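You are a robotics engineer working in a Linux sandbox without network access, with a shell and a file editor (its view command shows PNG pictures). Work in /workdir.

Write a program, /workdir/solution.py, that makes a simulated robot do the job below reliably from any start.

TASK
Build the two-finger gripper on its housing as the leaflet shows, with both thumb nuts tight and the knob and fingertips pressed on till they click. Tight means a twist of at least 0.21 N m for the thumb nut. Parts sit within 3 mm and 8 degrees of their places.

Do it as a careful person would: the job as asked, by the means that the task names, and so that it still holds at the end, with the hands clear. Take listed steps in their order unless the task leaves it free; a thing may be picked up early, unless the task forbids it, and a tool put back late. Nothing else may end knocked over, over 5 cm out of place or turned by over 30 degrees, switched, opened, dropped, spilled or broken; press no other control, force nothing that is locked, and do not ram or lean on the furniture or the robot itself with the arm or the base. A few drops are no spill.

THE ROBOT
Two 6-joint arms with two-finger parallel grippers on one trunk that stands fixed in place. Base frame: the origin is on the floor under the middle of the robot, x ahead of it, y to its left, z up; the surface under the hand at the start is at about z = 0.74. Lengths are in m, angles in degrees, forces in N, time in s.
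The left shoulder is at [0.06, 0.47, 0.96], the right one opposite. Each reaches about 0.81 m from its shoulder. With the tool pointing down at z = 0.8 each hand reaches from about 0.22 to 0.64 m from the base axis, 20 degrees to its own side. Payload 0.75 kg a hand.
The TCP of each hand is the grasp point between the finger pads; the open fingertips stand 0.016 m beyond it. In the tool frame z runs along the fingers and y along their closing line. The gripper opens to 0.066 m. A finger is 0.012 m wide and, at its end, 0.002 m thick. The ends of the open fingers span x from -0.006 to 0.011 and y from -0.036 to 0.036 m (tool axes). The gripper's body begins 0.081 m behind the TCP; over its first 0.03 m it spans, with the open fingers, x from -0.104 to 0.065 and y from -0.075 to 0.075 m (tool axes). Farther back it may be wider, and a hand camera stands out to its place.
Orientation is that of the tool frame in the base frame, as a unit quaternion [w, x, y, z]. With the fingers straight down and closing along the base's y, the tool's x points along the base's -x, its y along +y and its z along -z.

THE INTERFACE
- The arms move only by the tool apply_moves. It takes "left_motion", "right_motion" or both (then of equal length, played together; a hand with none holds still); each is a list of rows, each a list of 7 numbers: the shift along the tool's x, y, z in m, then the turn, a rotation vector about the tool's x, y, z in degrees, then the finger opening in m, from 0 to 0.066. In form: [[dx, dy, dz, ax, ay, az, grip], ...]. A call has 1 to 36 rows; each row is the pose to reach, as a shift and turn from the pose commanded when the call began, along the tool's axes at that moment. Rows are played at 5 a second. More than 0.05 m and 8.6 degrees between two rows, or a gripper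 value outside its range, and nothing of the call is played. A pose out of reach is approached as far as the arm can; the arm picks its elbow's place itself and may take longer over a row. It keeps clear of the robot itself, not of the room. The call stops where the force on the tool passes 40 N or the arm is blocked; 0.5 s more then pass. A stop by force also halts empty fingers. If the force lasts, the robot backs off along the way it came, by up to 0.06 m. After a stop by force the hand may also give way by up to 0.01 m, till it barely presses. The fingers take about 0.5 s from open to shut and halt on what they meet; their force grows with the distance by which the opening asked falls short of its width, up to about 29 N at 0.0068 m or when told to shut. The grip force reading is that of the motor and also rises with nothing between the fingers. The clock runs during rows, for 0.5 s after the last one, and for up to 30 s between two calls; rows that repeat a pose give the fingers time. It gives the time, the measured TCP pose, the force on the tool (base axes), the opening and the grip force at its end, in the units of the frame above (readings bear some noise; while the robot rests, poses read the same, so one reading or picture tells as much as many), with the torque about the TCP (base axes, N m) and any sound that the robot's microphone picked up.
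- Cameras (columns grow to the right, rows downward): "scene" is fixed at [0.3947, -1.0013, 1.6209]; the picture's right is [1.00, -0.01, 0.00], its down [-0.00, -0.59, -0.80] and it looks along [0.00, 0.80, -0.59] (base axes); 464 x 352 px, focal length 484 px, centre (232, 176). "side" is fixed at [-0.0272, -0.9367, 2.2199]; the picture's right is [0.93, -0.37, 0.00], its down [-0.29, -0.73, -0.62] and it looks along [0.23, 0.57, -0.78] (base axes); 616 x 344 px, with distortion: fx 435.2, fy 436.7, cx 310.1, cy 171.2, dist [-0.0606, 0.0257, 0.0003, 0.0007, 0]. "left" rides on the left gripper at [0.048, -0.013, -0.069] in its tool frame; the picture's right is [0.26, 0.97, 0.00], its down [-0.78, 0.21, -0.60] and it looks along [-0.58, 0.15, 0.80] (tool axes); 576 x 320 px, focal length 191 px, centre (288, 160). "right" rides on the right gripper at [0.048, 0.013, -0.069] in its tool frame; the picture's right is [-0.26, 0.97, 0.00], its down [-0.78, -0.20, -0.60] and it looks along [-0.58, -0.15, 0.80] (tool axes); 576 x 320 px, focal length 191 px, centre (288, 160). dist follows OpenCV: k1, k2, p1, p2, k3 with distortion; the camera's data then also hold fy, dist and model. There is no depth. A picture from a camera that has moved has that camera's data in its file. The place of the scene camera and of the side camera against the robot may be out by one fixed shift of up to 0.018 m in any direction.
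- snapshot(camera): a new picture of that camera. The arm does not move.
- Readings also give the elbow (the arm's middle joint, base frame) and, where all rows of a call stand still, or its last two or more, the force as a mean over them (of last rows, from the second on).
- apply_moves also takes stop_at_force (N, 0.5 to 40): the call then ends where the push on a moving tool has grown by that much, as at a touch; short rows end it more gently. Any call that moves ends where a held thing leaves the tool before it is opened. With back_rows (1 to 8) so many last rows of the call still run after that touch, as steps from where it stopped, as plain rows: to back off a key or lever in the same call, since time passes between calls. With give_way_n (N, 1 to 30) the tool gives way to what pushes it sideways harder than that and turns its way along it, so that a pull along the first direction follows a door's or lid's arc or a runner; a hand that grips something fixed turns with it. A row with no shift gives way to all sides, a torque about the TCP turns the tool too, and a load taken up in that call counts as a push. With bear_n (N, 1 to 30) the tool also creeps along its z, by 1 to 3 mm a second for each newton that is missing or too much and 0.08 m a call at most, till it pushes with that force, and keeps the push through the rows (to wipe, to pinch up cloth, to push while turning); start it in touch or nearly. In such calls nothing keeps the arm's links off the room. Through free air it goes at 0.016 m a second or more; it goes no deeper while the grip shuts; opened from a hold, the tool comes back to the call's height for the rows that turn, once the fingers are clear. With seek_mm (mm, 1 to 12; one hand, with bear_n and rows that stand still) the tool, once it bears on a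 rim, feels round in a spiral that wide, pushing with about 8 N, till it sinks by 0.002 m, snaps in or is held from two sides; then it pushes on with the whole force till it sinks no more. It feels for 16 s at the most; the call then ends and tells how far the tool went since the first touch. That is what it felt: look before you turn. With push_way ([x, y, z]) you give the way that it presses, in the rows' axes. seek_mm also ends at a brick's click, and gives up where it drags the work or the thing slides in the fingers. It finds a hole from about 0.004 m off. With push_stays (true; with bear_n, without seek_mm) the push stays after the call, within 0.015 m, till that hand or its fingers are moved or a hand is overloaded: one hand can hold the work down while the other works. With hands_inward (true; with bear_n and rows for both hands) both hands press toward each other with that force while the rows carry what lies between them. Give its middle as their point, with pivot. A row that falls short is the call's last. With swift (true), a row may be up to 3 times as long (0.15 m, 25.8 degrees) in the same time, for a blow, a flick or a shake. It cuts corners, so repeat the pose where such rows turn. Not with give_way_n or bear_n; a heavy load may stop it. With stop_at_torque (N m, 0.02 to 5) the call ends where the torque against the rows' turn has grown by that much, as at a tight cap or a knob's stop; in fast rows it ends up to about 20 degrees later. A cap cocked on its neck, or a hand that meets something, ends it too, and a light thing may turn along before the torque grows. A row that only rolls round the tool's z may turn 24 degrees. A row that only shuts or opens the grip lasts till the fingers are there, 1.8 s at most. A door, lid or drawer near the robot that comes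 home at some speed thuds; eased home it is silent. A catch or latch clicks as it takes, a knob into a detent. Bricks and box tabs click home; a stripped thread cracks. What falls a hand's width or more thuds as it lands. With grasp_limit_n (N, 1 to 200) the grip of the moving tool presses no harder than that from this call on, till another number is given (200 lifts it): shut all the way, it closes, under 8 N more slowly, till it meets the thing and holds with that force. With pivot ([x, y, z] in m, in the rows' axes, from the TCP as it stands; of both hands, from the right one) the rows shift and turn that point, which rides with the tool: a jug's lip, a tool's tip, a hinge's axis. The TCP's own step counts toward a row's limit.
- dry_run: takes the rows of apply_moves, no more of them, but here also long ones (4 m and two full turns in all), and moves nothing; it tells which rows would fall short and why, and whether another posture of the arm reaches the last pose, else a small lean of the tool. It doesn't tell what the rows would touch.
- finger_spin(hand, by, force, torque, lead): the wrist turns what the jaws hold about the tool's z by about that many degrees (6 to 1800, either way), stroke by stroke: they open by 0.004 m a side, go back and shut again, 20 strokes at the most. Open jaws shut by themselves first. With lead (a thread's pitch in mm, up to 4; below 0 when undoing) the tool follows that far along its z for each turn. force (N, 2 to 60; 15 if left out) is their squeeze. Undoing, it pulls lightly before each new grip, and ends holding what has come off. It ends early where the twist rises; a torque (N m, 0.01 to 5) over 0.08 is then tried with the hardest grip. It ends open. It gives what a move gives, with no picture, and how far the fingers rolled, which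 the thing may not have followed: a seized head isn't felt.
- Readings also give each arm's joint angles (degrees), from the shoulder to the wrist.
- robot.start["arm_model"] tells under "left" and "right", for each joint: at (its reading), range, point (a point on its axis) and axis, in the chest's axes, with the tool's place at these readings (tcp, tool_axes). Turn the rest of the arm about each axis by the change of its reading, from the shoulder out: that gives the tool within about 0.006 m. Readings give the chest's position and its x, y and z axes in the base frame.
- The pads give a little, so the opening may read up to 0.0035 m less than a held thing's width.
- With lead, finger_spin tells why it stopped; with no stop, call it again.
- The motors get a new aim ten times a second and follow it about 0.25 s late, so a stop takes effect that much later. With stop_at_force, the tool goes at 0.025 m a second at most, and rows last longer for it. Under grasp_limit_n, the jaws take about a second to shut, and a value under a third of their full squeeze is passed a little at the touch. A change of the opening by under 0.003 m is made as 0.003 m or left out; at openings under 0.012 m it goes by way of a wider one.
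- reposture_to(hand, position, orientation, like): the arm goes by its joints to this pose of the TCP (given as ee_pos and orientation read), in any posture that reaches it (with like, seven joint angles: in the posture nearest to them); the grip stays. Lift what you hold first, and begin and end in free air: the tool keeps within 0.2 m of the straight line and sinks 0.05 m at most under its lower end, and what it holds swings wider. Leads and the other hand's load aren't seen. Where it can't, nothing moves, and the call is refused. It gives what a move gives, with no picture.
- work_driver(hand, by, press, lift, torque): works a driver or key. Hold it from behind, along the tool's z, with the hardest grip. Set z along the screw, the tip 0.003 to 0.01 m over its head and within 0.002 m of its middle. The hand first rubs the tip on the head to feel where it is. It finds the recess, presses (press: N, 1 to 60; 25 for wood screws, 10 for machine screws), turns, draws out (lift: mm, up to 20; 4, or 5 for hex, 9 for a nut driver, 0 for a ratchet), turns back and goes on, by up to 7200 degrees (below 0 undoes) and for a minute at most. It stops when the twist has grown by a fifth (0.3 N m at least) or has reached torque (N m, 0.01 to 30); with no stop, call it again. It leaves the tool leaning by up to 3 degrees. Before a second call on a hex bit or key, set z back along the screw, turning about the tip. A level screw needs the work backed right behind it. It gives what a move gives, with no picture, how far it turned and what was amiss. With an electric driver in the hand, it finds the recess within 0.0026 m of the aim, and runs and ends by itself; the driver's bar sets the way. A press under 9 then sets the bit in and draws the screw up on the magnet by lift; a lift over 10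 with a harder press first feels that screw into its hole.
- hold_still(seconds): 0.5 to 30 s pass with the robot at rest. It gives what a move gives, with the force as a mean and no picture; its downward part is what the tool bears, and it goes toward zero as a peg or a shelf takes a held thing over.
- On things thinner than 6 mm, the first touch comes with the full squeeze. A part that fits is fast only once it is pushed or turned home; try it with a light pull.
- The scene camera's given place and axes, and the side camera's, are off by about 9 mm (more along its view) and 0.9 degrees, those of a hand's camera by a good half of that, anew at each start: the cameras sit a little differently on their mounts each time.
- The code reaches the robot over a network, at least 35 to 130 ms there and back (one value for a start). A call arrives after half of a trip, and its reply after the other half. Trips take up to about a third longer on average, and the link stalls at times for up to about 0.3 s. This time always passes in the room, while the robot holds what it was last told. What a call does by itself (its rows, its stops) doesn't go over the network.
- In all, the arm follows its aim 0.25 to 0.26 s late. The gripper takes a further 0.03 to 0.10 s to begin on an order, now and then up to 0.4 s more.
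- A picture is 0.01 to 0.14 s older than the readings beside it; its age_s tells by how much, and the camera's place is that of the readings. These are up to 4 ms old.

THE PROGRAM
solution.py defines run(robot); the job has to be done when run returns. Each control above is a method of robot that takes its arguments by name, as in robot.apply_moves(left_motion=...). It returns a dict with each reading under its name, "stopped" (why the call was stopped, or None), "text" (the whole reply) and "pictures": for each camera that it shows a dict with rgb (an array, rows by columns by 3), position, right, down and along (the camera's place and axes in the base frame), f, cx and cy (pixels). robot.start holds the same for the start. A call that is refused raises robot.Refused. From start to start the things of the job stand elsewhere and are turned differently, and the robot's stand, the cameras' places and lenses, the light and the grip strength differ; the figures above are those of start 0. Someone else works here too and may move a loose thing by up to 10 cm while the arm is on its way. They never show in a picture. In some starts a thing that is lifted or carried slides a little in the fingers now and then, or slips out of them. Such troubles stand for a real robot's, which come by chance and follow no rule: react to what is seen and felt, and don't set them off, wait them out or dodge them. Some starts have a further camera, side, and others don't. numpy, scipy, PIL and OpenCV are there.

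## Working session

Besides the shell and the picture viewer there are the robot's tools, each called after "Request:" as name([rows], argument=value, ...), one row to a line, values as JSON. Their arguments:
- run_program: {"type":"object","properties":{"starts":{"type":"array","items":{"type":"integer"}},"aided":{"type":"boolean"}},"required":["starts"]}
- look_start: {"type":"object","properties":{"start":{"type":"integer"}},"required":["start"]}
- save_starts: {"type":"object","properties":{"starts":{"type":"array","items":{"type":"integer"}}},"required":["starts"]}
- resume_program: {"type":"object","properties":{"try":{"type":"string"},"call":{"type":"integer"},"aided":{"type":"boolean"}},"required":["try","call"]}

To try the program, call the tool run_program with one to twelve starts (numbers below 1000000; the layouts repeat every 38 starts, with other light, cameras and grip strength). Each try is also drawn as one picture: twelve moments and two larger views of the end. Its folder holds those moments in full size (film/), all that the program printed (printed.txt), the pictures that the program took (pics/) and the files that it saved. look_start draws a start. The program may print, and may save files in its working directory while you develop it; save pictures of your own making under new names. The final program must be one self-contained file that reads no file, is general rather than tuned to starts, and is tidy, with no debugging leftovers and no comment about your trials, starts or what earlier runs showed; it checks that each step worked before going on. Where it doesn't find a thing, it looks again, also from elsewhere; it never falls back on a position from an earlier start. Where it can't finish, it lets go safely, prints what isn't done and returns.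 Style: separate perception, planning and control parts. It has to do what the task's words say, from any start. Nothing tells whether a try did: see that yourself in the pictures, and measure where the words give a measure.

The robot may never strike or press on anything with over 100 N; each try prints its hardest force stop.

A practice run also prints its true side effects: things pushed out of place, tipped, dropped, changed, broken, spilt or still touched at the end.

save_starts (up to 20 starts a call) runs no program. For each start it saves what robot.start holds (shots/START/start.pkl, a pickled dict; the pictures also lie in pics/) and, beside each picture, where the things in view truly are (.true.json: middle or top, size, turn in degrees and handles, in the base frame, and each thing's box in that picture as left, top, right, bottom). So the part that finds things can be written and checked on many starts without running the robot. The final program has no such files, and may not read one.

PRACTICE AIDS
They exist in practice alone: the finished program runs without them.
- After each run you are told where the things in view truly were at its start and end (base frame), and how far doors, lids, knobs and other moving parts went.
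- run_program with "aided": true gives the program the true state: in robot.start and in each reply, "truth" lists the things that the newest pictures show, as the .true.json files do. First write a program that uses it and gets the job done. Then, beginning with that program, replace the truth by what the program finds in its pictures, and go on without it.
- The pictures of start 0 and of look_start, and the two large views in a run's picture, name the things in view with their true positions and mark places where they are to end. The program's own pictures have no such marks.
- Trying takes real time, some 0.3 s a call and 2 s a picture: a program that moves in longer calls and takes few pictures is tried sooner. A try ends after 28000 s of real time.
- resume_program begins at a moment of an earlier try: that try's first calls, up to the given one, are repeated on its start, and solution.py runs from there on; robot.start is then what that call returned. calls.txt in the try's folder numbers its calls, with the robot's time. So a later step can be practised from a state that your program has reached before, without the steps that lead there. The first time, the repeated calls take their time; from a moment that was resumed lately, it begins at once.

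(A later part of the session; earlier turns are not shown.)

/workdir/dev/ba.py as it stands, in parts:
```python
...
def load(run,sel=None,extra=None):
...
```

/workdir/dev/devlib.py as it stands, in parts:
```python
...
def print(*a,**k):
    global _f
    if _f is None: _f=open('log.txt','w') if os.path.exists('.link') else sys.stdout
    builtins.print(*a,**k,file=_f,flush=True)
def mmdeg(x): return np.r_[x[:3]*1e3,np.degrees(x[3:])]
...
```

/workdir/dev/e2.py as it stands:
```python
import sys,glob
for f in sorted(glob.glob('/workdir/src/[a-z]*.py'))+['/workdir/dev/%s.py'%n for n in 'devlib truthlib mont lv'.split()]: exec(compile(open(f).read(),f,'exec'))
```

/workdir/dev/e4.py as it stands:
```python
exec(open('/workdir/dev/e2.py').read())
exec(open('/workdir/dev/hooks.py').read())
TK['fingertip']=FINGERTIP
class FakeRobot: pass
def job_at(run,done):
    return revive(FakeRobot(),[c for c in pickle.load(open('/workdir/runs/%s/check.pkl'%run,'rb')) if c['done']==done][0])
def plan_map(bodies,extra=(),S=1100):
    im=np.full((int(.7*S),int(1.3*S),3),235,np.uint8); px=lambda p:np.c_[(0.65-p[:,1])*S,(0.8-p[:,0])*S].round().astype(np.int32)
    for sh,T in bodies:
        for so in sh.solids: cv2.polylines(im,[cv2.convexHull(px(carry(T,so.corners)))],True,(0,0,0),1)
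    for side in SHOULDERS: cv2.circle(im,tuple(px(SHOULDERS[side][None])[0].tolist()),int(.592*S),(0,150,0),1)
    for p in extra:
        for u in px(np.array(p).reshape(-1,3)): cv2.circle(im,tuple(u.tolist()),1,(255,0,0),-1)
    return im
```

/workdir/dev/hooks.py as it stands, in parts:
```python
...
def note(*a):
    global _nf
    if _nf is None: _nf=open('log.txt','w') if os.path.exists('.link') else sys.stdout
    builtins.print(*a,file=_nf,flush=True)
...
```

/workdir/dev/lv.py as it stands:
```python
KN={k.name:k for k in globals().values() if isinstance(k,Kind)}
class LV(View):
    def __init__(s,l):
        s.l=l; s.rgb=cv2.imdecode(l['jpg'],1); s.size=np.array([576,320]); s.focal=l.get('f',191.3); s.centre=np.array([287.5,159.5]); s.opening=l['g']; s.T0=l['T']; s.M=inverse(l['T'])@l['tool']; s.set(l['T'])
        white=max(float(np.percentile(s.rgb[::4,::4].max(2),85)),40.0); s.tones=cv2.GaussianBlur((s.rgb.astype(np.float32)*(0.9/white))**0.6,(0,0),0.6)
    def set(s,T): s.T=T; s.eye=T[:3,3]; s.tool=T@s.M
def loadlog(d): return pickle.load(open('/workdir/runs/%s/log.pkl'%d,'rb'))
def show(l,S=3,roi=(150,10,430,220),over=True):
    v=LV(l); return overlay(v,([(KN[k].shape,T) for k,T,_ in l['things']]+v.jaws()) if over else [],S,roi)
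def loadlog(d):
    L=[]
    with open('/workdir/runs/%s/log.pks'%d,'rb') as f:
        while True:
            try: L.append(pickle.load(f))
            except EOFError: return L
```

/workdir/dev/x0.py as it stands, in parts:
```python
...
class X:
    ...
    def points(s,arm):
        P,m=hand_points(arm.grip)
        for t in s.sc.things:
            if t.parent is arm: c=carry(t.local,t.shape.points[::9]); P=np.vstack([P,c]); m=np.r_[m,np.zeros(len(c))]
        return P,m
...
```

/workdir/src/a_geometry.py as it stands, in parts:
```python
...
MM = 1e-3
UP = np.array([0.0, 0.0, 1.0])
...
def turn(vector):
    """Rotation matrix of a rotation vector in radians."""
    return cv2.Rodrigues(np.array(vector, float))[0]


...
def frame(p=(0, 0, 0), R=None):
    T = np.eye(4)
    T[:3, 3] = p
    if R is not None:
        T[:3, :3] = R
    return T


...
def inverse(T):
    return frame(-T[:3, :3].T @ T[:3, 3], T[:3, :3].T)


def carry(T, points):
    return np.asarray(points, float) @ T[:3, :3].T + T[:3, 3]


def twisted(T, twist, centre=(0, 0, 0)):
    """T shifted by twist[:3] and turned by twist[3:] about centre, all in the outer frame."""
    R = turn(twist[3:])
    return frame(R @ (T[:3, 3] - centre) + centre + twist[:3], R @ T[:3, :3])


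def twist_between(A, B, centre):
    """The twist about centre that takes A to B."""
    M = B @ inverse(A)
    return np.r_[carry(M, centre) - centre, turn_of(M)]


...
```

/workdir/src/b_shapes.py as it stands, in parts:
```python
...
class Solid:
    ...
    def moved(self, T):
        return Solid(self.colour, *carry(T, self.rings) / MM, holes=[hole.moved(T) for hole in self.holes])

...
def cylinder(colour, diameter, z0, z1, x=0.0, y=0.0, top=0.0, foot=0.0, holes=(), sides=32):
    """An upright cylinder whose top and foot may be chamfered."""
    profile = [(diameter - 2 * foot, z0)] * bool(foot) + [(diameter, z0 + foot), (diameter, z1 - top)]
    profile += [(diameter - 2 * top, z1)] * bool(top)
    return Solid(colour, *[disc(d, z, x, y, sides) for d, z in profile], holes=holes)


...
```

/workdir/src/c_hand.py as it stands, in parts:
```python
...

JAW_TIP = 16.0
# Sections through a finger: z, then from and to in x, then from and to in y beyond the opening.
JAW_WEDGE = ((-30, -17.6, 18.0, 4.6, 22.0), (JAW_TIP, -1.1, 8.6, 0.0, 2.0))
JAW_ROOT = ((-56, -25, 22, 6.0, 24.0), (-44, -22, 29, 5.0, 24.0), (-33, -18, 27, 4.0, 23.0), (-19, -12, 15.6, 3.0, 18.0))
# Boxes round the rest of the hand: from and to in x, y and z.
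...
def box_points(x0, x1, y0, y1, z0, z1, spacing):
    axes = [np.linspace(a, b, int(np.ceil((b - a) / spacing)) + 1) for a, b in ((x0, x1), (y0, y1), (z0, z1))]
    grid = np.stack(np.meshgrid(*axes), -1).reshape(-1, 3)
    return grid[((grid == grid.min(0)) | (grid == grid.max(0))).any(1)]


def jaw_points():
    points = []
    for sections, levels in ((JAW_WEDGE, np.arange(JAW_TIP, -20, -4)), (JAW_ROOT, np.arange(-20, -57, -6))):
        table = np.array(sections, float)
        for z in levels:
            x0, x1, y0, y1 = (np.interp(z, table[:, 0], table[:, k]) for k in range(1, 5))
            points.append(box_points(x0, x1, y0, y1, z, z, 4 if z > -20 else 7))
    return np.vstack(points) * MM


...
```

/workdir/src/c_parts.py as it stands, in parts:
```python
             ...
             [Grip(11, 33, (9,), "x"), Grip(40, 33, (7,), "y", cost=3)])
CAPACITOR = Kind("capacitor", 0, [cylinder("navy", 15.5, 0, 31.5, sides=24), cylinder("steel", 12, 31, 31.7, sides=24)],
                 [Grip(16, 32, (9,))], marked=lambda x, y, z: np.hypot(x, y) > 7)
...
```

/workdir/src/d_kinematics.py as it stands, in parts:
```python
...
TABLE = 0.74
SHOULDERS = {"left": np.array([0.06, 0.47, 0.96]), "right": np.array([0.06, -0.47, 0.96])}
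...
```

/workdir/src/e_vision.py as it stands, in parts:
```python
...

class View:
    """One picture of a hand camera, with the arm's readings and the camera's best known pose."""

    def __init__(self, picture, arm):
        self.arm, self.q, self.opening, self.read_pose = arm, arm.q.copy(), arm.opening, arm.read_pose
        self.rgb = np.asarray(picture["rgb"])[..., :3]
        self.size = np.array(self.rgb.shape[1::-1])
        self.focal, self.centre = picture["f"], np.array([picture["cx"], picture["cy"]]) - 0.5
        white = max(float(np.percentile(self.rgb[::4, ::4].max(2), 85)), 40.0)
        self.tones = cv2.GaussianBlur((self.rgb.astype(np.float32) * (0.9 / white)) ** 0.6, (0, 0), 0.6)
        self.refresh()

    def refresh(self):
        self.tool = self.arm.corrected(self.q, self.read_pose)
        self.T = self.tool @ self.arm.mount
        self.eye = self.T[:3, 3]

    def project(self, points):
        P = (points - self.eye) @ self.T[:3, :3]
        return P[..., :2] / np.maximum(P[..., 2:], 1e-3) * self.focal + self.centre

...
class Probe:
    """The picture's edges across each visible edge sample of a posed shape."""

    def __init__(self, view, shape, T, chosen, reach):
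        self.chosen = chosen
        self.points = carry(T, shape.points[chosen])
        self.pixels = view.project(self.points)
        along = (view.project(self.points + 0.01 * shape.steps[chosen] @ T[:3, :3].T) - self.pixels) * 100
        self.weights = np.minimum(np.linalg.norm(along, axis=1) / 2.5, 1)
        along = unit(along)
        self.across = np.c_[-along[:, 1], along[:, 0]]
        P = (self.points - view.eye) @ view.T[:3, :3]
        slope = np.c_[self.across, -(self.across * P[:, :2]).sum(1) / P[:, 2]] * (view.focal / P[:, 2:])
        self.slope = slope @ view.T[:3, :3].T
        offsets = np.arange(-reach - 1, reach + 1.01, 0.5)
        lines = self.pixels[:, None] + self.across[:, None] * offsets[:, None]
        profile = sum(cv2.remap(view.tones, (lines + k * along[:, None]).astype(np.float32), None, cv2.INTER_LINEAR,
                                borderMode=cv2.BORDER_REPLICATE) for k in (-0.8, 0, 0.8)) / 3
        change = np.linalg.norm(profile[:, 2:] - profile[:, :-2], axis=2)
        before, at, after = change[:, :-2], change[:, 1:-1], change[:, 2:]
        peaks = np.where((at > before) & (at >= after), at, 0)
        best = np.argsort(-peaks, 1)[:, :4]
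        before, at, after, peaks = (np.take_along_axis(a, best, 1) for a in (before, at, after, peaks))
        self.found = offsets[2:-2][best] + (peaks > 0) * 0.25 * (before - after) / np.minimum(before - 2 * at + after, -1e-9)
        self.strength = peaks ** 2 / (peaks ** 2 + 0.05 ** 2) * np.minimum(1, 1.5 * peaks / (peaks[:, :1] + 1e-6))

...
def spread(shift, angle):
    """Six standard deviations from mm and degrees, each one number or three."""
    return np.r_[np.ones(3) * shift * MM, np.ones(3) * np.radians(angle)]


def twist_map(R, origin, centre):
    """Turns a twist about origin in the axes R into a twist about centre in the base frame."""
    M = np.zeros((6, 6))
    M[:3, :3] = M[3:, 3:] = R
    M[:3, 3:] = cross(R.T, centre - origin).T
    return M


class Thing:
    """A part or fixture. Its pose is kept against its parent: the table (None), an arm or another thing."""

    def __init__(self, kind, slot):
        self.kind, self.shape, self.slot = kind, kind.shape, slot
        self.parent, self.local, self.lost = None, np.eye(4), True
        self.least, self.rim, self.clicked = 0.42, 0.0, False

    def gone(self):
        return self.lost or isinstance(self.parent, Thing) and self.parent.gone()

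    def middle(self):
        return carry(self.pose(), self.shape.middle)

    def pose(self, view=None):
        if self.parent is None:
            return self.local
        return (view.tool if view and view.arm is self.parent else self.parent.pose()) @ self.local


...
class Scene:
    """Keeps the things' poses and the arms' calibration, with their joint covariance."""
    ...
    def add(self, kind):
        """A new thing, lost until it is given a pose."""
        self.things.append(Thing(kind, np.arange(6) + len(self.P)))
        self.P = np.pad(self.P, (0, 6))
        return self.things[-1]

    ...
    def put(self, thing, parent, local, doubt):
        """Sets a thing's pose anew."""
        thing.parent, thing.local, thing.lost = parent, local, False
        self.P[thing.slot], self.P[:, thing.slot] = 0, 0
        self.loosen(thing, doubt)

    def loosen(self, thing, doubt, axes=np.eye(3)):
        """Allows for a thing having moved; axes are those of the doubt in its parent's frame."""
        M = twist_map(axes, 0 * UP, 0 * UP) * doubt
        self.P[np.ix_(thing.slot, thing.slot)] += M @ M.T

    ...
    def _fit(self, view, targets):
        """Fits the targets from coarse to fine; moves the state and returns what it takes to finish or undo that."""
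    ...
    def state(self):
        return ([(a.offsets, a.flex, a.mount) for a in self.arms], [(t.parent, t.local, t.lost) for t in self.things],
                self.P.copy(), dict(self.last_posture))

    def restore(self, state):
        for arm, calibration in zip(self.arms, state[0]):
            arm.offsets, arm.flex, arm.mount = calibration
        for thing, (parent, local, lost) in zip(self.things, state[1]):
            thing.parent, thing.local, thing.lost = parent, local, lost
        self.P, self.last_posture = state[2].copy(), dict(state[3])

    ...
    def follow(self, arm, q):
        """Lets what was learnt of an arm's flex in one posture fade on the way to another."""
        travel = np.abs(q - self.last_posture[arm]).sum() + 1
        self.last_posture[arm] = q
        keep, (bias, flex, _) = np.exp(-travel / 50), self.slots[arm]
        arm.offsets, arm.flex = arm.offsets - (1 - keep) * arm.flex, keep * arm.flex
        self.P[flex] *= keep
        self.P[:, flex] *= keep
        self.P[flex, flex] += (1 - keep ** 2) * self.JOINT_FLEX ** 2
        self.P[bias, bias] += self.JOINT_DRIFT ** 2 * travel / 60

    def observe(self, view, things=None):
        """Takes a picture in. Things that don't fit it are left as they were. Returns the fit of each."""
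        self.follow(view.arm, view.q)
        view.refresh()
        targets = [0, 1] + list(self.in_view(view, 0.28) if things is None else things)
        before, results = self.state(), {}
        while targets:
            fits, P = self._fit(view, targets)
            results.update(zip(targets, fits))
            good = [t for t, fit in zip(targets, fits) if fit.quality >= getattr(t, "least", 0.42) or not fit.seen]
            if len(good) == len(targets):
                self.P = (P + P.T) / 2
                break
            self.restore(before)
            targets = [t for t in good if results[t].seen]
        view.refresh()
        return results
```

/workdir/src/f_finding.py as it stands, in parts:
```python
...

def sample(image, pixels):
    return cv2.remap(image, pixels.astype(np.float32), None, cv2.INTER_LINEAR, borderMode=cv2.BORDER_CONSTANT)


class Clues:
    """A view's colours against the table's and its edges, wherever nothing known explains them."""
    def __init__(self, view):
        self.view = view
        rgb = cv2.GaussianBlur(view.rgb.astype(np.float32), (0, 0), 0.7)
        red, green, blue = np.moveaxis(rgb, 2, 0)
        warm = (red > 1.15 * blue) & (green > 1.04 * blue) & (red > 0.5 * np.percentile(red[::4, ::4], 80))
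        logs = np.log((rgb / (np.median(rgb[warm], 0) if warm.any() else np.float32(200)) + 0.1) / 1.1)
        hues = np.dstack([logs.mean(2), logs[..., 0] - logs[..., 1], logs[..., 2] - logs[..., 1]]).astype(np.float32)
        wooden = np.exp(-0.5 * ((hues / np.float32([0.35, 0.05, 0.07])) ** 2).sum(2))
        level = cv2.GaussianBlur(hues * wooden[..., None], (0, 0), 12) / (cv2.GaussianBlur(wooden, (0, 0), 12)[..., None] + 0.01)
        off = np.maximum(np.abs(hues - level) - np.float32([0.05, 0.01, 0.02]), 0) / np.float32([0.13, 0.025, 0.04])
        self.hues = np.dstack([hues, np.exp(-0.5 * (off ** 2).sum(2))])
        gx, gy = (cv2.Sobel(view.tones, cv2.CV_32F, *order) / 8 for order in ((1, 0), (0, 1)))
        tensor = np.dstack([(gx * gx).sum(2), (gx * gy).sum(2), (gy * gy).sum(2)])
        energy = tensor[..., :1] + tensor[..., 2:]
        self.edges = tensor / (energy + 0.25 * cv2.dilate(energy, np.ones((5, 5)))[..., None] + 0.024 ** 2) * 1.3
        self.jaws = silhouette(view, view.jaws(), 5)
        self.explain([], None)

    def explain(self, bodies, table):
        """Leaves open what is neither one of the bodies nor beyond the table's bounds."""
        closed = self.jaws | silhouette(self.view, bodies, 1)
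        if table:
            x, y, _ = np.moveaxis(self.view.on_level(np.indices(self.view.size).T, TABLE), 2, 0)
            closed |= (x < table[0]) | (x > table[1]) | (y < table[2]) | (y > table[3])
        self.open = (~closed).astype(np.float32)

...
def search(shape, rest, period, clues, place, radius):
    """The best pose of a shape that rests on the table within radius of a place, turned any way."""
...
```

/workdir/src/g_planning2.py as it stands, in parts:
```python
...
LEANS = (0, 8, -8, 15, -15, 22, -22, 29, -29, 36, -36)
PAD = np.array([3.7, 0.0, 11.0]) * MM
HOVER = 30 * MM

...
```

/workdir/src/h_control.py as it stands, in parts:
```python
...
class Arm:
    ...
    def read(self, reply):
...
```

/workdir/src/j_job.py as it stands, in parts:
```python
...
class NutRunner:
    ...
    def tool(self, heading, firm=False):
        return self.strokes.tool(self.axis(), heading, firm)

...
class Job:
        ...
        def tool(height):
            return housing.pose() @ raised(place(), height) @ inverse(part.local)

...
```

View /workdir/v/m.png

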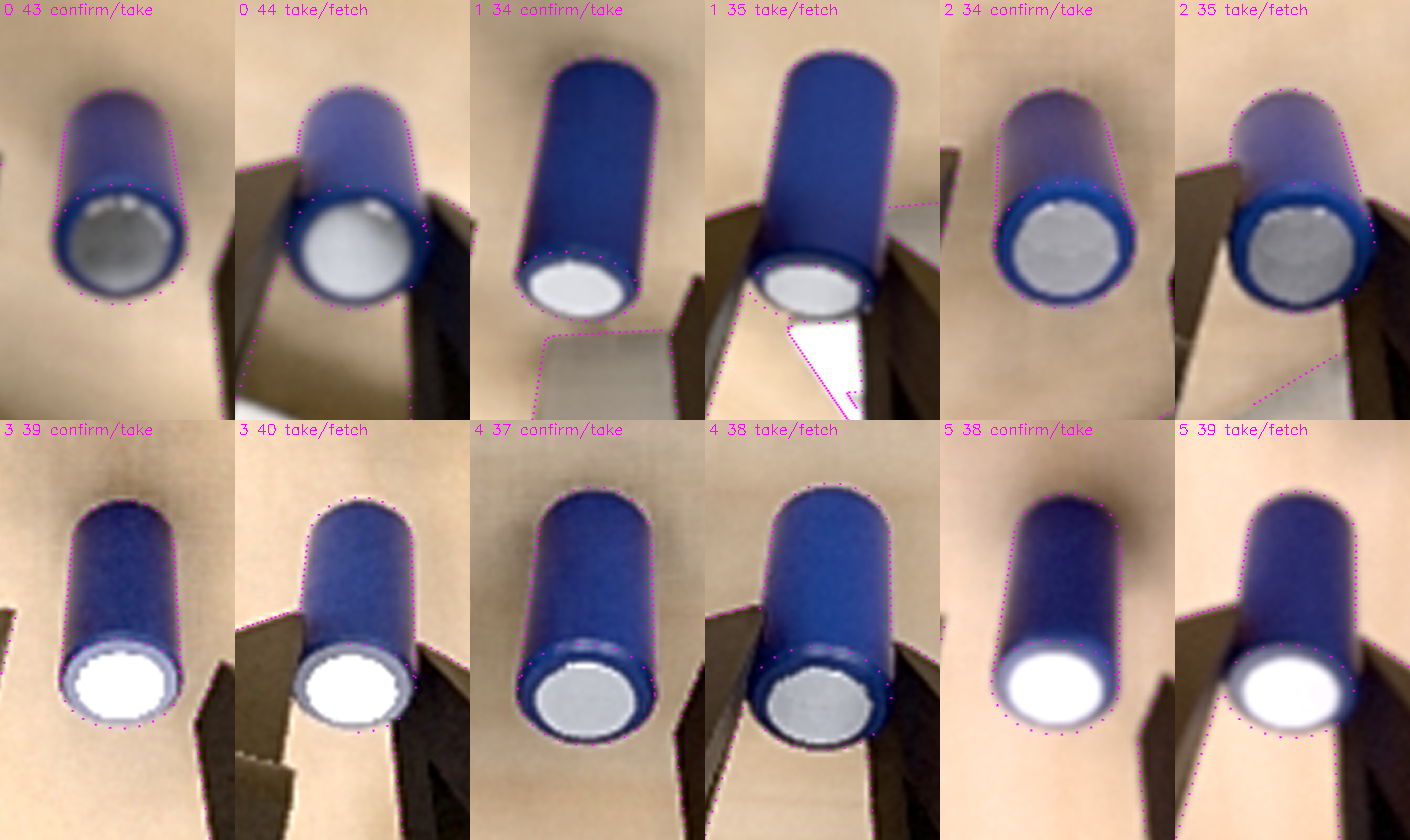

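```bash
cd /workdir; python3 - <<'E'
import re
def sub(f,a,b,n=1):
    s=open(f).read(); assert s.count(a)>=1,(f,a); open(f,'w').write(s.replace(a,b) if n==0 else s.replace(a,b,n))
sub('src/c_hand.py',"JAW_ROOT = ((-56, -25, 22, 6.0, 24.0), (-44, -22, 29, 5.0, 24.0), (-33, -18, 27, 4.0, 23.0), (-19, -12, 15.6, 3.0, 18.0))",
"JAW_ROOT = ((-80, -23, 16, 6, 29), (-53, -23, 23.8, 6, 31), (-46.5, -23, 25.5, 6, 31), (-40, -22, 23.5, 6, 31), (-33, -19, 15, 5.5, 29))")
sub('src/c_hand.py',"""    points = []
    for sections, levels in ((JAW_WEDGE, np.arange(JAW_TIP, -20, -4)), (JAW_ROOT, np.arange(-20, -57, -6))):
        table = np.array(sections, float)
        for z in levels:
            x0, x1, y0, y1 = (np.interp(z, table[:, 0], table[:, k]) for k in range(1, 5))
            points.append(box_points(x0, x1, y0, y1, z, z, 4 if z > -20 else 7))
    return np.vstack(points) * MM
""","""    points, table = [], np.array(JAW_ROOT + JAW_WEDGE, float)
    for z in np.r_[np.arange(JAW_TIP, -20, -4), np.arange(-22, -59, -6)]:
        x0, x1, y0, y1 = (np.interp(z, table[:, 0], table[:, k]) for k in range(1, 5))
        points.append(box_points(x0, x1, y0, y1, z, z, 4 if z > -20 else 7))
    return np.vstack(points) * MM
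""")
sub('src/c_parts.py','cylinder("navy", 15.5, 0, 31.5, sides=24)','cylinder("navy", 15.4, 0, 31.5, top=0.7, foot=0.5, sides=24)')
E
cat > dev/sub.py <<'E'
def sub(f,a,b,n=1):
    f='/workdir/'+(f if '/' in f else 'src/'+f); s=open(f).read(); assert s.count(a)>=1,(f,a); assert n==0 or s.count(a)==1,('twice',f,a); open(f,'w').write(s.replace(a,b))
E
cat > dev/rp.py <<'E'
exec(open('/workdir/dev/e4.py').read())
class FA(Arm):
    def __init__(s,l):
        s.side=l['side']; s.q=l['q']; s.offsets=np.zeros(6); s.flex=np.zeros(6); s.read_pose=l['tool']; s.mount=inverse(l['tool'])@l['T']; s.opening=l['g']
def scene_of(l,flex=1.0,loose=0.5):
    arm=FA(l); sc=Scene([arm]); sc.P=np.diag(np.r_[np.radians(np.full(6,.05)),Scene.JOINT_FLEX*flex,spread(.15,.05)]**2); H=None
    for k,T,h in l['things']:
        t=sc.add(KN[k])
        if h: sc.put(t,arm,inverse(l['tool'])@T,spread([.3,.2,.3],.5))
        elif k=='housing': H=t; sc.put(t,None,T,spread([.3,.3,.05],[.02,.02,.1]))
        elif T[2,3]>TABLE+.026 and k!='washer' or T[2,3]>TABLE+.05: sc.put(t,H,inverse(H.pose())@T,spread(.2,.3))
        else: sc.put(t,None,T,spread([loose,loose,.05],[.02,.02,loose]))
    return sc,View(dict(l['pic'],rgb=cv2.imdecode(l['jpg'],1)),arm)
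E
cat > /tmp/t.py <<'E'
exec(open('/workdir/dev/rp.py').read())
for s in range(6):
    L=loadlog('026_start%d'%s)
    for side in SHOULDERS:
        g=[]
        for l in [l for l in L[26:] if l['side']==side and 'take' in l['tag']][:10]:
            v=LV(l); t=cv2.blur(v.tones[:130],(1,3)); d=np.linalg.norm(t[:,1:]-t[:,:-1],axis=2); g.append(np.percentile(d,[30,50]))
        print(s,side,np.mean(g,0)*100,np.std(g,0)*100)
E
python3 /tmp/t.py
```

```text
0 left [0.17 0.27] [0.04 0.06]
0 right [0.18 0.26] [0.01 0.03]
1 left [0.17 0.26] [0.05 0.08]
1 right [0.23 0.37] [0.05 0.1 ]
2 left [0.21 0.33] [0.08 0.14]
2 right [0.31 0.49] [0.04 0.07]
3 left [0.36 0.56] [0.07 0.13]
3 right [0.23 0.36] [0.04 0.09]
4 left [0.23 0.35] [0.02 0.04]
4 right [0.38 0.58] [0.05 0.08]
5 left [0.26 0.43] [0.04 0.07]
5 right [0.18 0.28] [0.01 0.03]
```

```bash
cd /workdir; python3 - <<'E'
exec(open('dev/sub.py').read())
sub('e_vision.py','''    """The picture's edges across each visible edge sample of a posed shape."""

''','''    """The picture's edges across each visible edge sample of a posed shape."""

    FAINT = 0.05

''')
sub('e_vision.py','peaks ** 2 / (peaks ** 2 + 0.05 ** 2)','peaks ** 2 / (peaks ** 2 + self.FAINT ** 2)')
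E
cat > /tmp/t.py <<'E'
exec(open('/workdir/dev/rp.py').read())
from collections import defaultdict
rng=np.random.default_rng(0); R=defaultdict(list); TH=(0.05,0.03,0.02)
for s in range(6):
    L=loadlog('026_start%d'%s); last=None
    for i,l in enumerate(L):
        if not l['tag'].startswith('confirm/take'): continue
        sc,v=scene_of(l); pad=carry(l['tool'],PAD)
        t=min([t for t in sc.things if t.kind.grips],key=lambda t:np.linalg.norm((t.middle()-pad)[:2]))
        if (t.kind,i-5)==last: last=(t.kind,i); continue
        last=(t.kind,i); row=[]; st=sc.state()
        a=rng.uniform(0,6.28); d=rng.uniform(.012,.03)*np.array([np.cos(a),np.sin(a),0])
        for th in TH:
            Probe.FAINT=th
            for sh in (0*d,d):
                sc.restore(st); t.local=frame(sh)@t.local; sc.loosen(t,spread([1.5,1.5,0],0)); t.least=0; row.append(sc.observe(v,[t])[t].quality)
        R[t.kind.name].append(row)
for k,r in R.items():
    r=np.array(r); print('%-13s %2d'%(k,len(r)),' | '.join('%.2f %.2f ~ %.2f %.2f'%(r[:,2*j].min(),np.median(r[:,2*j]),np.median(r[:,2*j+1]),r[:,2*j+1].max()) for j in range(3)))
E
time python3 /tmp/t.py
```

```text
driver board  12 0.53 0.65 ~ 0.12 0.33 | 0.61 0.73 ~ 0.15 0.39 | 0.65 0.76 ~ 0.20 0.43
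capacitor     14 0.00 0.72 ~ 0.16 0.32 | 0.02 0.77 ~ 0.15 0.37 | 0.09 0.79 ~ 0.20 0.42
motor         12 0.45 0.61 ~ 0.08 0.19 | 0.60 0.71 ~ 0.12 0.25 | 0.69 0.76 ~ 0.16 0.31
dowel pin     26 0.26 0.59 ~ 0.03 0.38 | 0.43 0.70 ~ 0.06 0.44 | 0.55 0.74 ~ 0.12 0.45
rack guide    12 0.54 0.63 ~ 0.14 0.41 | 0.64 0.71 ~ 0.20 0.47 | 0.70 0.75 ~ 0.25 0.50
pinion        14 0.44 0.60 ~ 0.14 0.17 | 0.58 0.70 ~ 0.19 0.24 | 0.66 0.74 ~ 0.24 0.31
rack          28 0.33 0.53 ~ 0.12 0.29 | 0.46 0.62 ~ 0.16 0.35 | 0.55 0.66 ~ 0.21 0.40
cover          8 0.56 0.66 ~ 0.10 0.39 | 0.66 0.74 ~ 0.12 0.45 | 0.71 0.78 ~ 0.11 0.49
guide bush     8 0.63 0.69 ~ 0.09 0.20 | 0.70 0.75 ~ 0.12 0.25 | 0.74 0.79 ~ 0.19 0.27
knob           6 0.66 0.76 ~ 0.13 0.17 | 0.76 0.81 ~ 0.15 0.21 | 0.80 0.83 ~ 0.20 0.24
washer        17 0.68 0.73 ~ 0.17 0.28 | 0.71 0.75 ~ 0.21 0.33 | 0.72 0.76 ~ 0.29 0.38
thumb nut      8 0.53 0.64 ~ 0.10 0.18 | 0.64 0.70 ~ 0.13 0.26 | 0.70 0.73 ~ 0.16 0.31
finger        10 0.25 0.55 ~ 0.08 0.20 | 0.38 0.65 ~ 0.14 0.30 | 0.48 0.70 ~ 0.18 0.40
fingertip      4 0.70 0.72 ~ 0.16 0.30 | 0.77 0.80 ~ 0.23 0.38 | 0.81 0.83 ~ 0.32 0.44
real	0m29.899s
user	0m29.346s
sys	0m0.103s
```

```bash
cd /workdir; python3 - <<'E'
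import re,glob,collections,numpy as np
D=collections.defaultdict(list);S=collections.defaultdict(list)
for f in glob.glob('runs/026_*/log.txt'):
    for blk in re.split(r'\nCHECKPOINT ',open(f).read())[1:]:
        if 'SLID' in blk: continue
        m=re.search(r'INSTALL (.*?) (left|right)',blk)
        if not m: continue
        num=lambda l:[float(v) for v in re.findall(r'-?\d+\.?\d*',l)]
        for l in blk.split('\n'):
            if l.startswith('  DOWN'): D[m[1]].append(num(l)[2])
            if l.startswith('  SEATED') and max(num(l)[3:])>.4: S[m[1]].append(num(l)[2])
for k in D: print('%-13s'%k,'down',np.round(D[k],1),'seated',np.round(S[k],1))
E
python3 - <<'E'
import json,glob
for s in (1,2,3):
    T={}
    for f in glob.glob('/workdir/shots/%d/pics/*.true.json'%s):
        for t in json.load(open(f))['things']: T[(t['name'],tuple(t['centre']))]=t
    print(s,len(T))
print({t['name']:t['size'] for t in T.values()})
E
```

```text
motor         down [ 0.2 -0.  -0.5 -0.2 -0.3  0.5] seated [ 1.6  0.4  0.9 -0.   0.6  1.5]
dowel pin     down [-0.4 -0.1  0.3  0.7 -0.9 -0.1  0.3 -1.3 -0.8  0.3  0.8] seated [ 0.4  0.6 -0.1 -0.  -0.3  0.5 -0.   0.1  0.1  0.2  0.1  0.2  0.4]
rack guide    down [ 0.5  0.6  0.3 -0.   0.3  0.2] seated [ 0.1  0.2  0.7 -0.1  0.4  0.6]
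pinion        down [-0.7  0.2  0.5  0.4  0.9  0.3] seated [ 0.2 -1.3  0.6  0.6  0.5 -0.5]
rack          down [-0.2 -0.4 -0.1 -0.4  0.5  0.   0.6  0.5 -0.4] seated [-0.   0.6 -0.   0.5  1.2  0.4  0.1  0.   0.2]
cover         down [-0.6  0.2  0.1] seated [-0.2  0.5  0.3]
knob          down [-1.4  0.5  0.4] seated [-1.3 -0.6 -0.3]
washer        down [2.9 3.8 1.2] seated [-0.1  0.2]
thumb nut     down [6.6 4.6 6.7 6.9] seated [5.5 5.2 6.4 6.4]
finger        down [-0.1  2.7  2.6  2.6  2.5  2.4  2.5  1.4  1.2] seated [1.  0.9 0.9]
guide bush    down [ 0.3 -0.2] seated [-0.4 -0.2]
driver board  down [-0.6] seated [-2.3]
1 16
2 16
3 16
{'gripper housing': [0.19, 0.1, 0.104], 'motor': [0.032, 0.032, 0.063], 'driver board': [0.012, 0.04, 0.033], 'capacitor': [0.016, 0.016, 0.032], 'rack guide': [0.15, 0.056, 0.03], 'gripper cover': [0.15, 0.056, 0.009], 'pinion': [0.031, 0.032, 0.04], 'guide bush': [0.022, 0.022, 0.017], 'dowel pin': [0.01, 0.01, 0.026], 'toothed rack': [0.07, 0.031, 0.04], 'thick washer': [0.023, 0.023, 0.004], 'gripper finger': [0.028, 0.024, 0.065]}
```

```bash
cd /workdir; python3 - <<'E'
exec(open('dev/sub.py').read())
V='e_vision.py'
sub(V,'FAINT = 0.05','FAINT = 0.022')
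sub(V,'''class View:
''','''def packed(values):
    """A picture of values between -8 and 8, in a form that takes little room."""
    return (np.asarray(values, np.float32) * 4000).astype(np.int16)


def sample(image, pixels, border=cv2.BORDER_CONSTANT):
    """The values of a packed picture at these pixels."""
    return cv2.remap(image, pixels.astype(np.float32), None, cv2.INTER_LINEAR, borderMode=border) / np.float32(4000)


class View:
''')
sub(V,'self.tones = cv2.GaussianBlur((self.rgb.astype(np.float32) * (0.9 / white)) ** 0.6, (0, 0), 0.6)','self.tones = packed(cv2.GaussianBlur((self.rgb.astype(np.float32) * (0.9 / white)) ** 0.6, (0, 0), 0.6))')
sub(V,'''sum(cv2.remap(view.tones, (lines + k * along[:, None]).astype(np.float32), None, cv2.INTER_LINEAR,
                                borderMode=cv2.BORDER_REPLICATE) for k in (-0.8, 0, 0.8)) / 3''','''sum(sample(view.tones, lines + k * along[:, None], cv2.BORDER_REPLICATE) for k in (-0.8, 0, 0.8)) / 3''')
F='f_finding.py'
sub(F,'''def sample(image, pixels):
    return cv2.remap(image, pixels.astype(np.float32), None, cv2.INTER_LINEAR, borderMode=cv2.BORDER_CONSTANT)


''','')
sub(F,'self.hues = np.dstack([hues, np.exp(-0.5 * (off ** 2).sum(2))])','self.hues = packed(np.dstack([hues, np.exp(-0.5 * (off ** 2).sum(2))]))')
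sub(F,'cv2.Sobel(view.tones, cv2.CV_32F, *order) / 8 for','cv2.Sobel(view.tones / np.float32(4000), cv2.CV_32F, *order) / 8 for')
sub(F,'self.edges = tensor / (energy + 0.25 * cv2.dilate(energy, np.ones((5, 5)))[..., None] + 0.024 ** 2) * 1.3','self.edges = packed(1.3 * tensor / (energy + 0.25 * cv2.dilate(energy, np.ones((5, 5)))[..., None] + 0.024 ** 2))')
sub(F,'self.open = (~closed).astype(np.float32)','self.open = packed(~closed)')
sub('dev/lv.py','s.tones=cv2.GaussianBlur((s.rgb.astype(np.float32)*(0.9/white))**0.6,(0,0),0.6)','s.tones=packed(cv2.GaussianBlur((s.rgb.astype(np.float32)*(0.9/white))**0.6,(0,0),0.6))')
sub(V,'''    def loosen(self, thing, doubt, axes=np.eye(3)):
        """Allows for a thing having moved; axes are those of the doubt in its parent's frame."""
        M = twist_map(axes, 0 * UP, 0 * UP) * doubt
''','''    def loosen(self, thing, doubt, about=None):
        """Allows for a thing having moved. The doubt may be given in another frame, placed in that of its parent."""
        about = frame(thing.local[:3, 3]) if about is None else about
        M = twist_map(about[:3, :3], about[:3, 3], thing.local[:3, 3]) * doubt
''')
sub(V,'self.least, self.rim, self.clicked = 0.42, 0.0, False','self.least, self.rim, self.clicked = FAIR, 0.0, False')
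sub(V,'getattr(t, "least", 0.42)','getattr(t, "least", FAIR)')
sub(V,'''class Thing:
''','''# The quality of a fit that is good enough to go by, and of one that leaves no doubt.
FAIR, SURE = 0.47, 0.64


class Thing:
''')
sub(V,'''    def observe(self, view, things=None):
        """Takes a picture in. Things that don't fit it are left as they were. Returns the fit of each."""
        self.follow(view.arm, view.q)
''','''    def trial(self, view, thing, local, doubt, about=None):
        """How a thing would fit a view if it began at another pose with more doubt, and the pose that it would end at."""
        before = self.state()
        thing.local = local
        self.loosen(thing, doubt, about)
        fit, local = self._fit(view, [0, 1, thing])[0][2], thing.local
        self.restore(before)
        view.refresh()
        return fit, local

    def track(self, view, part):
        """Follows a held part that has slid along the pads or swung between them."""
        down = -view.tool[2, :3] * [1, 0, 1]
        pads = frame(PAD, turn([0, np.arctan2(down[0], down[2]), 0]))
        doubt = spread([1, 0.1, 2.5], [0.7, 6, 0.7])
        steady, local = self.trial(view, part, part.local, 0 * doubt)
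        best = 0.1, None
        for drop, swing in [(0, 0)] + [(d, s) for d in (0, 5, -5, 10) for s in (0, 14, -14, 28, -28) if d or s]:
            fit, slid = self.trial(view, part, twisted(local, np.r_[drop * MM * down, 0, np.radians(swing), 0], PAD), doubt, pads)
            twist = twist_between(local, slid, PAD)
            gain = (fit.quality * min(fit.seen / (0.7 * steady.seen + 1e-6), 1) - steady.quality
                    - 0.004 * np.linalg.norm(twist[:3]) / MM - 0.1 * abs(twist[4]))
            pixels = view.project(carry(view.tool @ slid, part.shape.corners)) - view.project(carry(view.tool @ local, part.shape.corners))
            if gain > best[0] and fit.quality > part.least and np.sqrt((pixels ** 2).sum(1).mean()) > 1.5:
                best = gain, slid
            if steady.quality + (best[0] if best[1] is not None else 0) > SURE - 0.06:
                break
        if best[1] is not None:
            note('  SLID %.2f %.2f' % (steady.quality, steady.quality + best[0]), mmdeg(twist_between(local, best[1], PAD))) #D
            part.local = best[1]
            self.loosen(part, doubt / 2, pads)

    def catch(self, view, thing):
        """Widens the doubt about a thing, and about the arm, where a view shows it farther off than expected."""
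        doubt = spread([2.5, 2.5, 0], [0, 0, 2 if thing.kind.period else 0])
        steady = self.trial(view, thing, thing.local, 0 * doubt)[0]
        if steady.seen and steady.quality < SURE:
            before, flex = self.state(), self.slots[view.arm][1]
            self.P[flex, flex] += (2 * self.JOINT_FLEX) ** 2
            self.loosen(thing, doubt)
            if self.trial(view, thing, thing.local, 0 * doubt)[0].quality < max(steady.quality + 0.08, thing.least):
                self.restore(before)
            else: #D
                note('  CAUGHT', thing.kind.name, '%.2f' % steady.quality) #D

    def observe(self, view, things=None):
        """Takes a picture in. Things that don't fit it are left as they were. Returns the fit of each."""
        self.follow(view.arm, view.q)
''')
sub(V,'''        travel = np.abs(q - self.last_posture[arm]).sum() + 1
''','''        if q is self.last_posture[arm]:
            return
        travel = np.abs(q - self.last_posture[arm]).sum() + 1
''')
sub('c_hand.py','JAW_TIP = 16.0\n','JAW_TIP = 16.0\nPAD = np.array([3.7, 0.0, 11.0]) * MM\n')
sub('g_planning2.py','PAD = np.array([3.7, 0.0, 11.0]) * MM\n','')
E
grep -n "loosen(" src/*.py | grep -v "def \|slack" | cut -c1-150
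cat > /tmp/t.py <<'E'
exec(open('/workdir/dev/rp.py').read())
from collections import defaultdict
rng=np.random.default_rng(0); R=defaultdict(list); note=lambda *a:None
for s in range(6):
    L=loadlog('026_start%d'%s); ref=None
    for i,l in enumerate(L):
        h=[(k,T) for k,T,h in l['things'] if h]
        if not h: ref=None; continue
        if not l['tag'].startswith(('take','confirm/fit')) or s==5 and i>107: continue
        if ref is None: ref=inverse(l['tool'])@h[0][1]; n=0
        n+=1
        if n>2: continue
        sc,v=scene_of(l); t=[t for t in sc.things if isinstance(t.parent,Arm)][0]; t.local=ref; st=sc.state(); down=-v.tool[2,:3]*[1,0,1]
        row=[]
        for d,sw in ((0,0),(rng.uniform(1.5,4),0),(rng.uniform(-2,6),rng.uniform(5,20)*rng.choice([-1,1]))):
            sc.restore(st); t.local=twisted(ref,np.r_[-d*MM*down,0,np.radians(sw),0],PAD); l0=t.local; t0=time.time(); sc.track(v,t); moved=t.local is not l0; q=sc.observe(v,[t])[t].quality
            e=twist_between(ref,t.local,ref[:3,3]); row+=[moved,q,np.linalg.norm(e[:3]-down*(e[:3]@down))*1e3,abs(e[:3]@down)*1e3,time.time()-t0]
        R[t.kind.name].append(row)
for k,r in R.items():
    r=np.array(r); print('%-13s %2d'%(k,len(r)),' | '.join('n%2d q%.2f lat %.1f %.1f z %.1f %.1f t%.1f'%(r[:,j].sum(),r[:,j+1].min(),np.median(r[:,j+2]),r[:,j+2].max(),np.median(r[:,j+3]),r[:,j+3].max(),r[:,j+4].mean()) for j in (0,5,10)))
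E
time python3 /tmp/t.py
```

```text
src/e_vision.py:203:        self.loosen(thing, doubt)
src/e_vision.py:361:        self.loosen(thing, doubt, about)
src/e_vision.py:387:            self.loosen(part, doubt / 2, pads)
src/e_vision.py:396:            self.loosen(thing, doubt)
src/h_control.py:41:        self.loosen(np.sqrt(min(0.01 + np.abs(aims[-1] - aims[0])[:3].sum() / 80, 0.5)))
src/i_cell.py:95:            scene.loosen(part, spread([shift, 0.1, shift], [0.5, angle, 0.5]))
src/j_job.py:34:    scene.loosen(part, spread([0.4, 0.4, 0.3], [0.7, 1.0, 1.0 if part.kind.period else 0.01]))
src/j_job.py:111:        self.cell.scene.loosen(self.nut, spread([0.02, 0.02, 0.6], 0.01))
src/j_job.py:328:            self.scene.loosen(self.placed[seat.on], spread([1.2, 0.2, 0.1], 0.2))
src/j_job.py:448:        self.scene.loosen(part, spread([0.3, 0.3, 1], 0.3))
driver board  12 n 0 q0.64 lat 0.1 0.2 z 0.0 0.1 t0.1 | n 2 q0.61 lat 0.1 0.5 z 2.6 4.0 t0.1 | n 9 q0.60 lat 2.2 6.4 z 1.4 6.1 t0.1
capacitor     13 n 0 q0.67 lat 0.1 0.4 z 0.0 0.3 t0.1 | n 5 q0.69 lat 0.4 2.0 z 1.5 3.0 t0.1 | n10 q0.59 lat 0.8 7.4 z 1.4 8.9 t0.1
motor         12 n 0 q0.66 lat 0.1 0.2 z 0.1 0.2 t0.1 | n 2 q0.65 lat 0.5 0.7 z 1.8 2.8 t0.1 | n11 q0.58 lat 0.3 2.6 z 0.4 1.4 t0.1
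dowel pin     25 n 0 q0.68 lat 0.1 0.1 z 0.0 0.2 t0.1 | n11 q0.66 lat 0.4 0.8 z 1.4 3.2 t0.1 | n22 q0.58 lat 0.5 7.3 z 0.3 5.7 t0.1
rack guide    12 n 0 q0.67 lat 0.0 0.2 z 0.0 0.1 t0.1 | n 1 q0.65 lat 0.2 0.4 z 1.7 2.3 t0.1 | n11 q0.58 lat 0.1 1.3 z 0.1 0.4 t0.2
pinion        13 n 0 q0.62 lat 0.0 0.2 z 0.0 0.1 t0.1 | n 4 q0.60 lat 0.4 0.6 z 1.8 3.1 t0.1 | n12 q0.56 lat 0.2 2.9 z 0.3 3.1 t0.1
rack          24 n 0 q0.46 lat 0.1 0.2 z 0.0 0.1 t0.2 | n 1 q0.43 lat 0.4 0.7 z 2.2 3.4 t0.2 | n22 q0.37 lat 0.3 5.2 z 0.3 11.5 t0.3
cover          6 n 0 q0.70 lat 0.1 0.2 z 0.1 0.1 t0.1 | n 1 q0.70 lat 0.3 0.6 z 1.5 2.2 t0.1 | n 6 q0.70 lat 0.1 0.4 z 0.1 0.4 t0.1
guide bush     7 n 0 q0.65 lat 0.0 0.1 z 0.0 0.1 t0.1 | n 0 q0.63 lat 0.6 0.9 z 2.1 2.9 t0.1 | n 6 q0.65 lat 0.4 2.3 z 0.3 2.2 t0.1
knob           6 n 0 q0.74 lat 0.0 0.1 z 0.0 0.1 t0.1 | n 5 q0.74 lat 0.2 0.6 z 0.2 2.6 t0.1 | n 4 q0.62 lat 1.7 3.4 z 0.7 2.3 t0.1
washer         8 n 0 q0.62 lat 0.0 0.2 z 0.0 0.1 t0.1 | n 0 q0.60 lat 0.6 0.8 z 2.6 3.3 t0.1 | n 6 q0.53 lat 0.4 1.1 z 1.2 2.6 t0.1
thumb nut      8 n 0 q0.59 lat 0.1 0.2 z 0.1 0.2 t0.1 | n 3 q0.61 lat 0.6 4.3 z 1.5 2.6 t0.1 | n 7 q0.59 lat 0.4 5.2 z 0.9 1.6 t0.1
finger         8 n 0 q0.56 lat 0.1 0.3 z 0.0 0.1 t0.1 | n 2 q0.56 lat 0.2 0.5 z 2.2 3.6 t0.1 | n 8 q0.61 lat 0.2 2.5 z 0.3 1.8 t0.1
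fingertip      4 n 0 q0.73 lat 0.0 0.1 z 0.1 0.1 t0.1 | n 0 q0.72 lat 0.7 0.7 z 1.6 1.8 t0.1 | n 2 q0.59 lat 2.1 4.3 z 1.4 2.8 t0.1
real	0m53.457s
user	0m53.255s
sys	0m0.097s
```

```bash
cd /workdir; cat > /tmp/t.py <<'E'
exec(open('/workdir/dev/rp.py').read())
from collections import defaultdict
rng=np.random.default_rng(0); R=defaultdict(list); note=lambda *a:None
for s in range(6):
    L=loadlog('026_start%d'%s); ref=None
    for i,l in enumerate(L):
        h=[(k,T) for k,T,h in l['things'] if h]
        if not h: ref=None; continue
        if not l['tag'].startswith(('take','confirm/fit')) or s==5 and i>107: continue
        if ref is None: ref=inverse(l['tool'])@h[0][1]; n=0
        n+=1
        if n>3: continue
        sc,v=scene_of(l); t=[t for t in sc.things if isinstance(t.parent,Arm)][0]; t.local=ref; st=sc.state(); down=-v.tool[2,:3]*[1,0,1]
        pads = frame(PAD, turn([0, np.arctan2(down[0], down[2]), 0])); doubt = spread([.6, 0.1, 2.5], [0.7, 4, 0.7]); row=[]
        for d in (0,2.5):
            t.local=twisted(ref,np.r_[-d*MM*down,0,0,0],PAD)
            f0,l0=sc.trial(v,t,t.local,0*doubt); f1,l1=sc.trial(v,t,t.local,doubt,pads); tw=twist_between(l0,l1,PAD)
            px=v.project(carry(v.tool@l1,t.shape.corners))-v.project(carry(v.tool@l0,t.shape.corners))
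            row+=[f1.quality-f0.quality,tw[:3]@down*1e3,np.degrees(tw[4]),np.sqrt((px**2).sum(1).mean())]
        R[t.kind.name].append(row)
for k,r in R.items():
    r=np.array(r); print('%-13s %2d'%(k,len(r)),' | '.join('gain %.2f %.2f %.2f drop %.1f %.1f %.1f sw %.1f px %.1f %.1f %.1f'%(*np.percentile(r[:,j],[0,50,100]),*np.percentile(r[:,j+1],[0,50,100]),np.abs(r[:,j+2]).max(),*np.percentile(r[:,j+3],[0,50,100])) for j in (0,4)))
E
time python3 /tmp/t.py
```

```text
driver board  18 gain -0.02 0.00 0.02 drop -1.4 0.2 2.0 sw 1.7 px 0.1 0.3 1.7 | gain -0.02 0.02 0.18 drop -0.1 1.9 2.6 sw 5.4 px 0.2 1.0 3.7
capacitor     19 gain -0.01 0.01 0.05 drop -1.9 -0.3 1.6 sw 5.5 px 0.2 0.7 2.8 | gain -0.03 0.03 0.31 drop -0.1 1.5 2.5 sw 5.3 px 0.7 2.0 4.9
motor         18 gain -0.00 0.00 0.00 drop -0.7 -0.1 0.4 sw 0.3 px 0.1 0.2 0.5 | gain 0.00 0.01 0.05 drop 1.2 1.5 2.3 sw 0.7 px 0.9 1.3 2.6
dowel pin     37 gain -0.01 0.00 0.04 drop -0.5 0.2 0.7 sw 2.3 px 0.0 0.4 0.8 | gain -0.00 0.12 0.43 drop 1.0 2.1 3.4 sw 2.4 px 0.4 2.7 5.4
rack guide    18 gain -0.00 -0.00 0.00 drop -0.1 0.0 0.2 sw 0.0 px 0.0 0.2 0.6 | gain -0.00 0.00 0.00 drop 1.3 1.4 1.6 sw 0.1 px 2.2 2.4 3.9
pinion        19 gain -0.00 0.00 0.00 drop -0.3 0.2 0.5 sw 0.3 px 0.0 0.1 0.3 | gain -0.01 0.00 0.01 drop 1.6 1.9 2.4 sw 0.7 px 0.8 1.1 1.5
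rack          34 gain -0.00 0.00 0.02 drop -1.1 -0.1 0.3 sw 0.6 px 0.0 0.2 0.9 | gain -0.02 0.00 0.04 drop 0.4 1.5 2.0 sw 0.7 px 0.6 1.1 1.7
cover          9 gain -0.00 0.00 0.00 drop -0.1 0.1 0.2 sw 0.0 px 0.1 0.4 1.7 | gain -0.00 0.00 0.00 drop 1.1 1.4 1.6 sw 0.1 px 2.7 4.1 5.9
guide bush    10 gain -0.00 0.00 0.00 drop -0.1 0.1 0.6 sw 1.4 px 0.1 0.1 0.4 | gain -0.00 0.01 0.03 drop 1.7 1.8 2.2 sw 2.7 px 0.9 1.3 1.5
knob           9 gain -0.02 0.00 0.02 drop 0.1 0.3 0.4 sw 1.5 px 0.1 0.3 0.4 | gain 0.01 0.23 0.39 drop 1.7 2.5 2.8 sw 1.6 px 1.1 3.4 4.6
washer        12 gain -0.03 -0.00 0.02 drop -0.9 -0.3 0.5 sw 2.4 px 0.1 0.2 0.6 | gain 0.00 0.02 0.04 drop 1.0 1.5 2.0 sw 2.4 px 1.0 1.2 1.3
thumb nut     12 gain -0.02 0.00 0.02 drop 0.2 0.6 1.1 sw 13.5 px 0.2 0.5 4.2 | gain -0.02 0.02 0.17 drop 2.0 2.3 2.9 sw 12.5 px 1.3 1.6 3.9
finger        12 gain -0.00 0.00 0.05 drop -1.8 -0.1 0.2 sw 2.9 px 0.1 0.2 2.2 | gain -0.00 0.01 0.19 drop 0.4 1.8 2.6 sw 2.6 px 0.5 1.2 3.6
fingertip      6 gain -0.01 0.00 0.00 drop -0.0 0.2 0.4 sw 0.6 px 0.1 0.2 0.3 | gain -0.01 0.01 0.03 drop 1.3 1.7 2.0 sw 0.6 px 1.4 1.6 1.8
real	0m29.156s
user	0m28.865s
sys	0m0.157s
```

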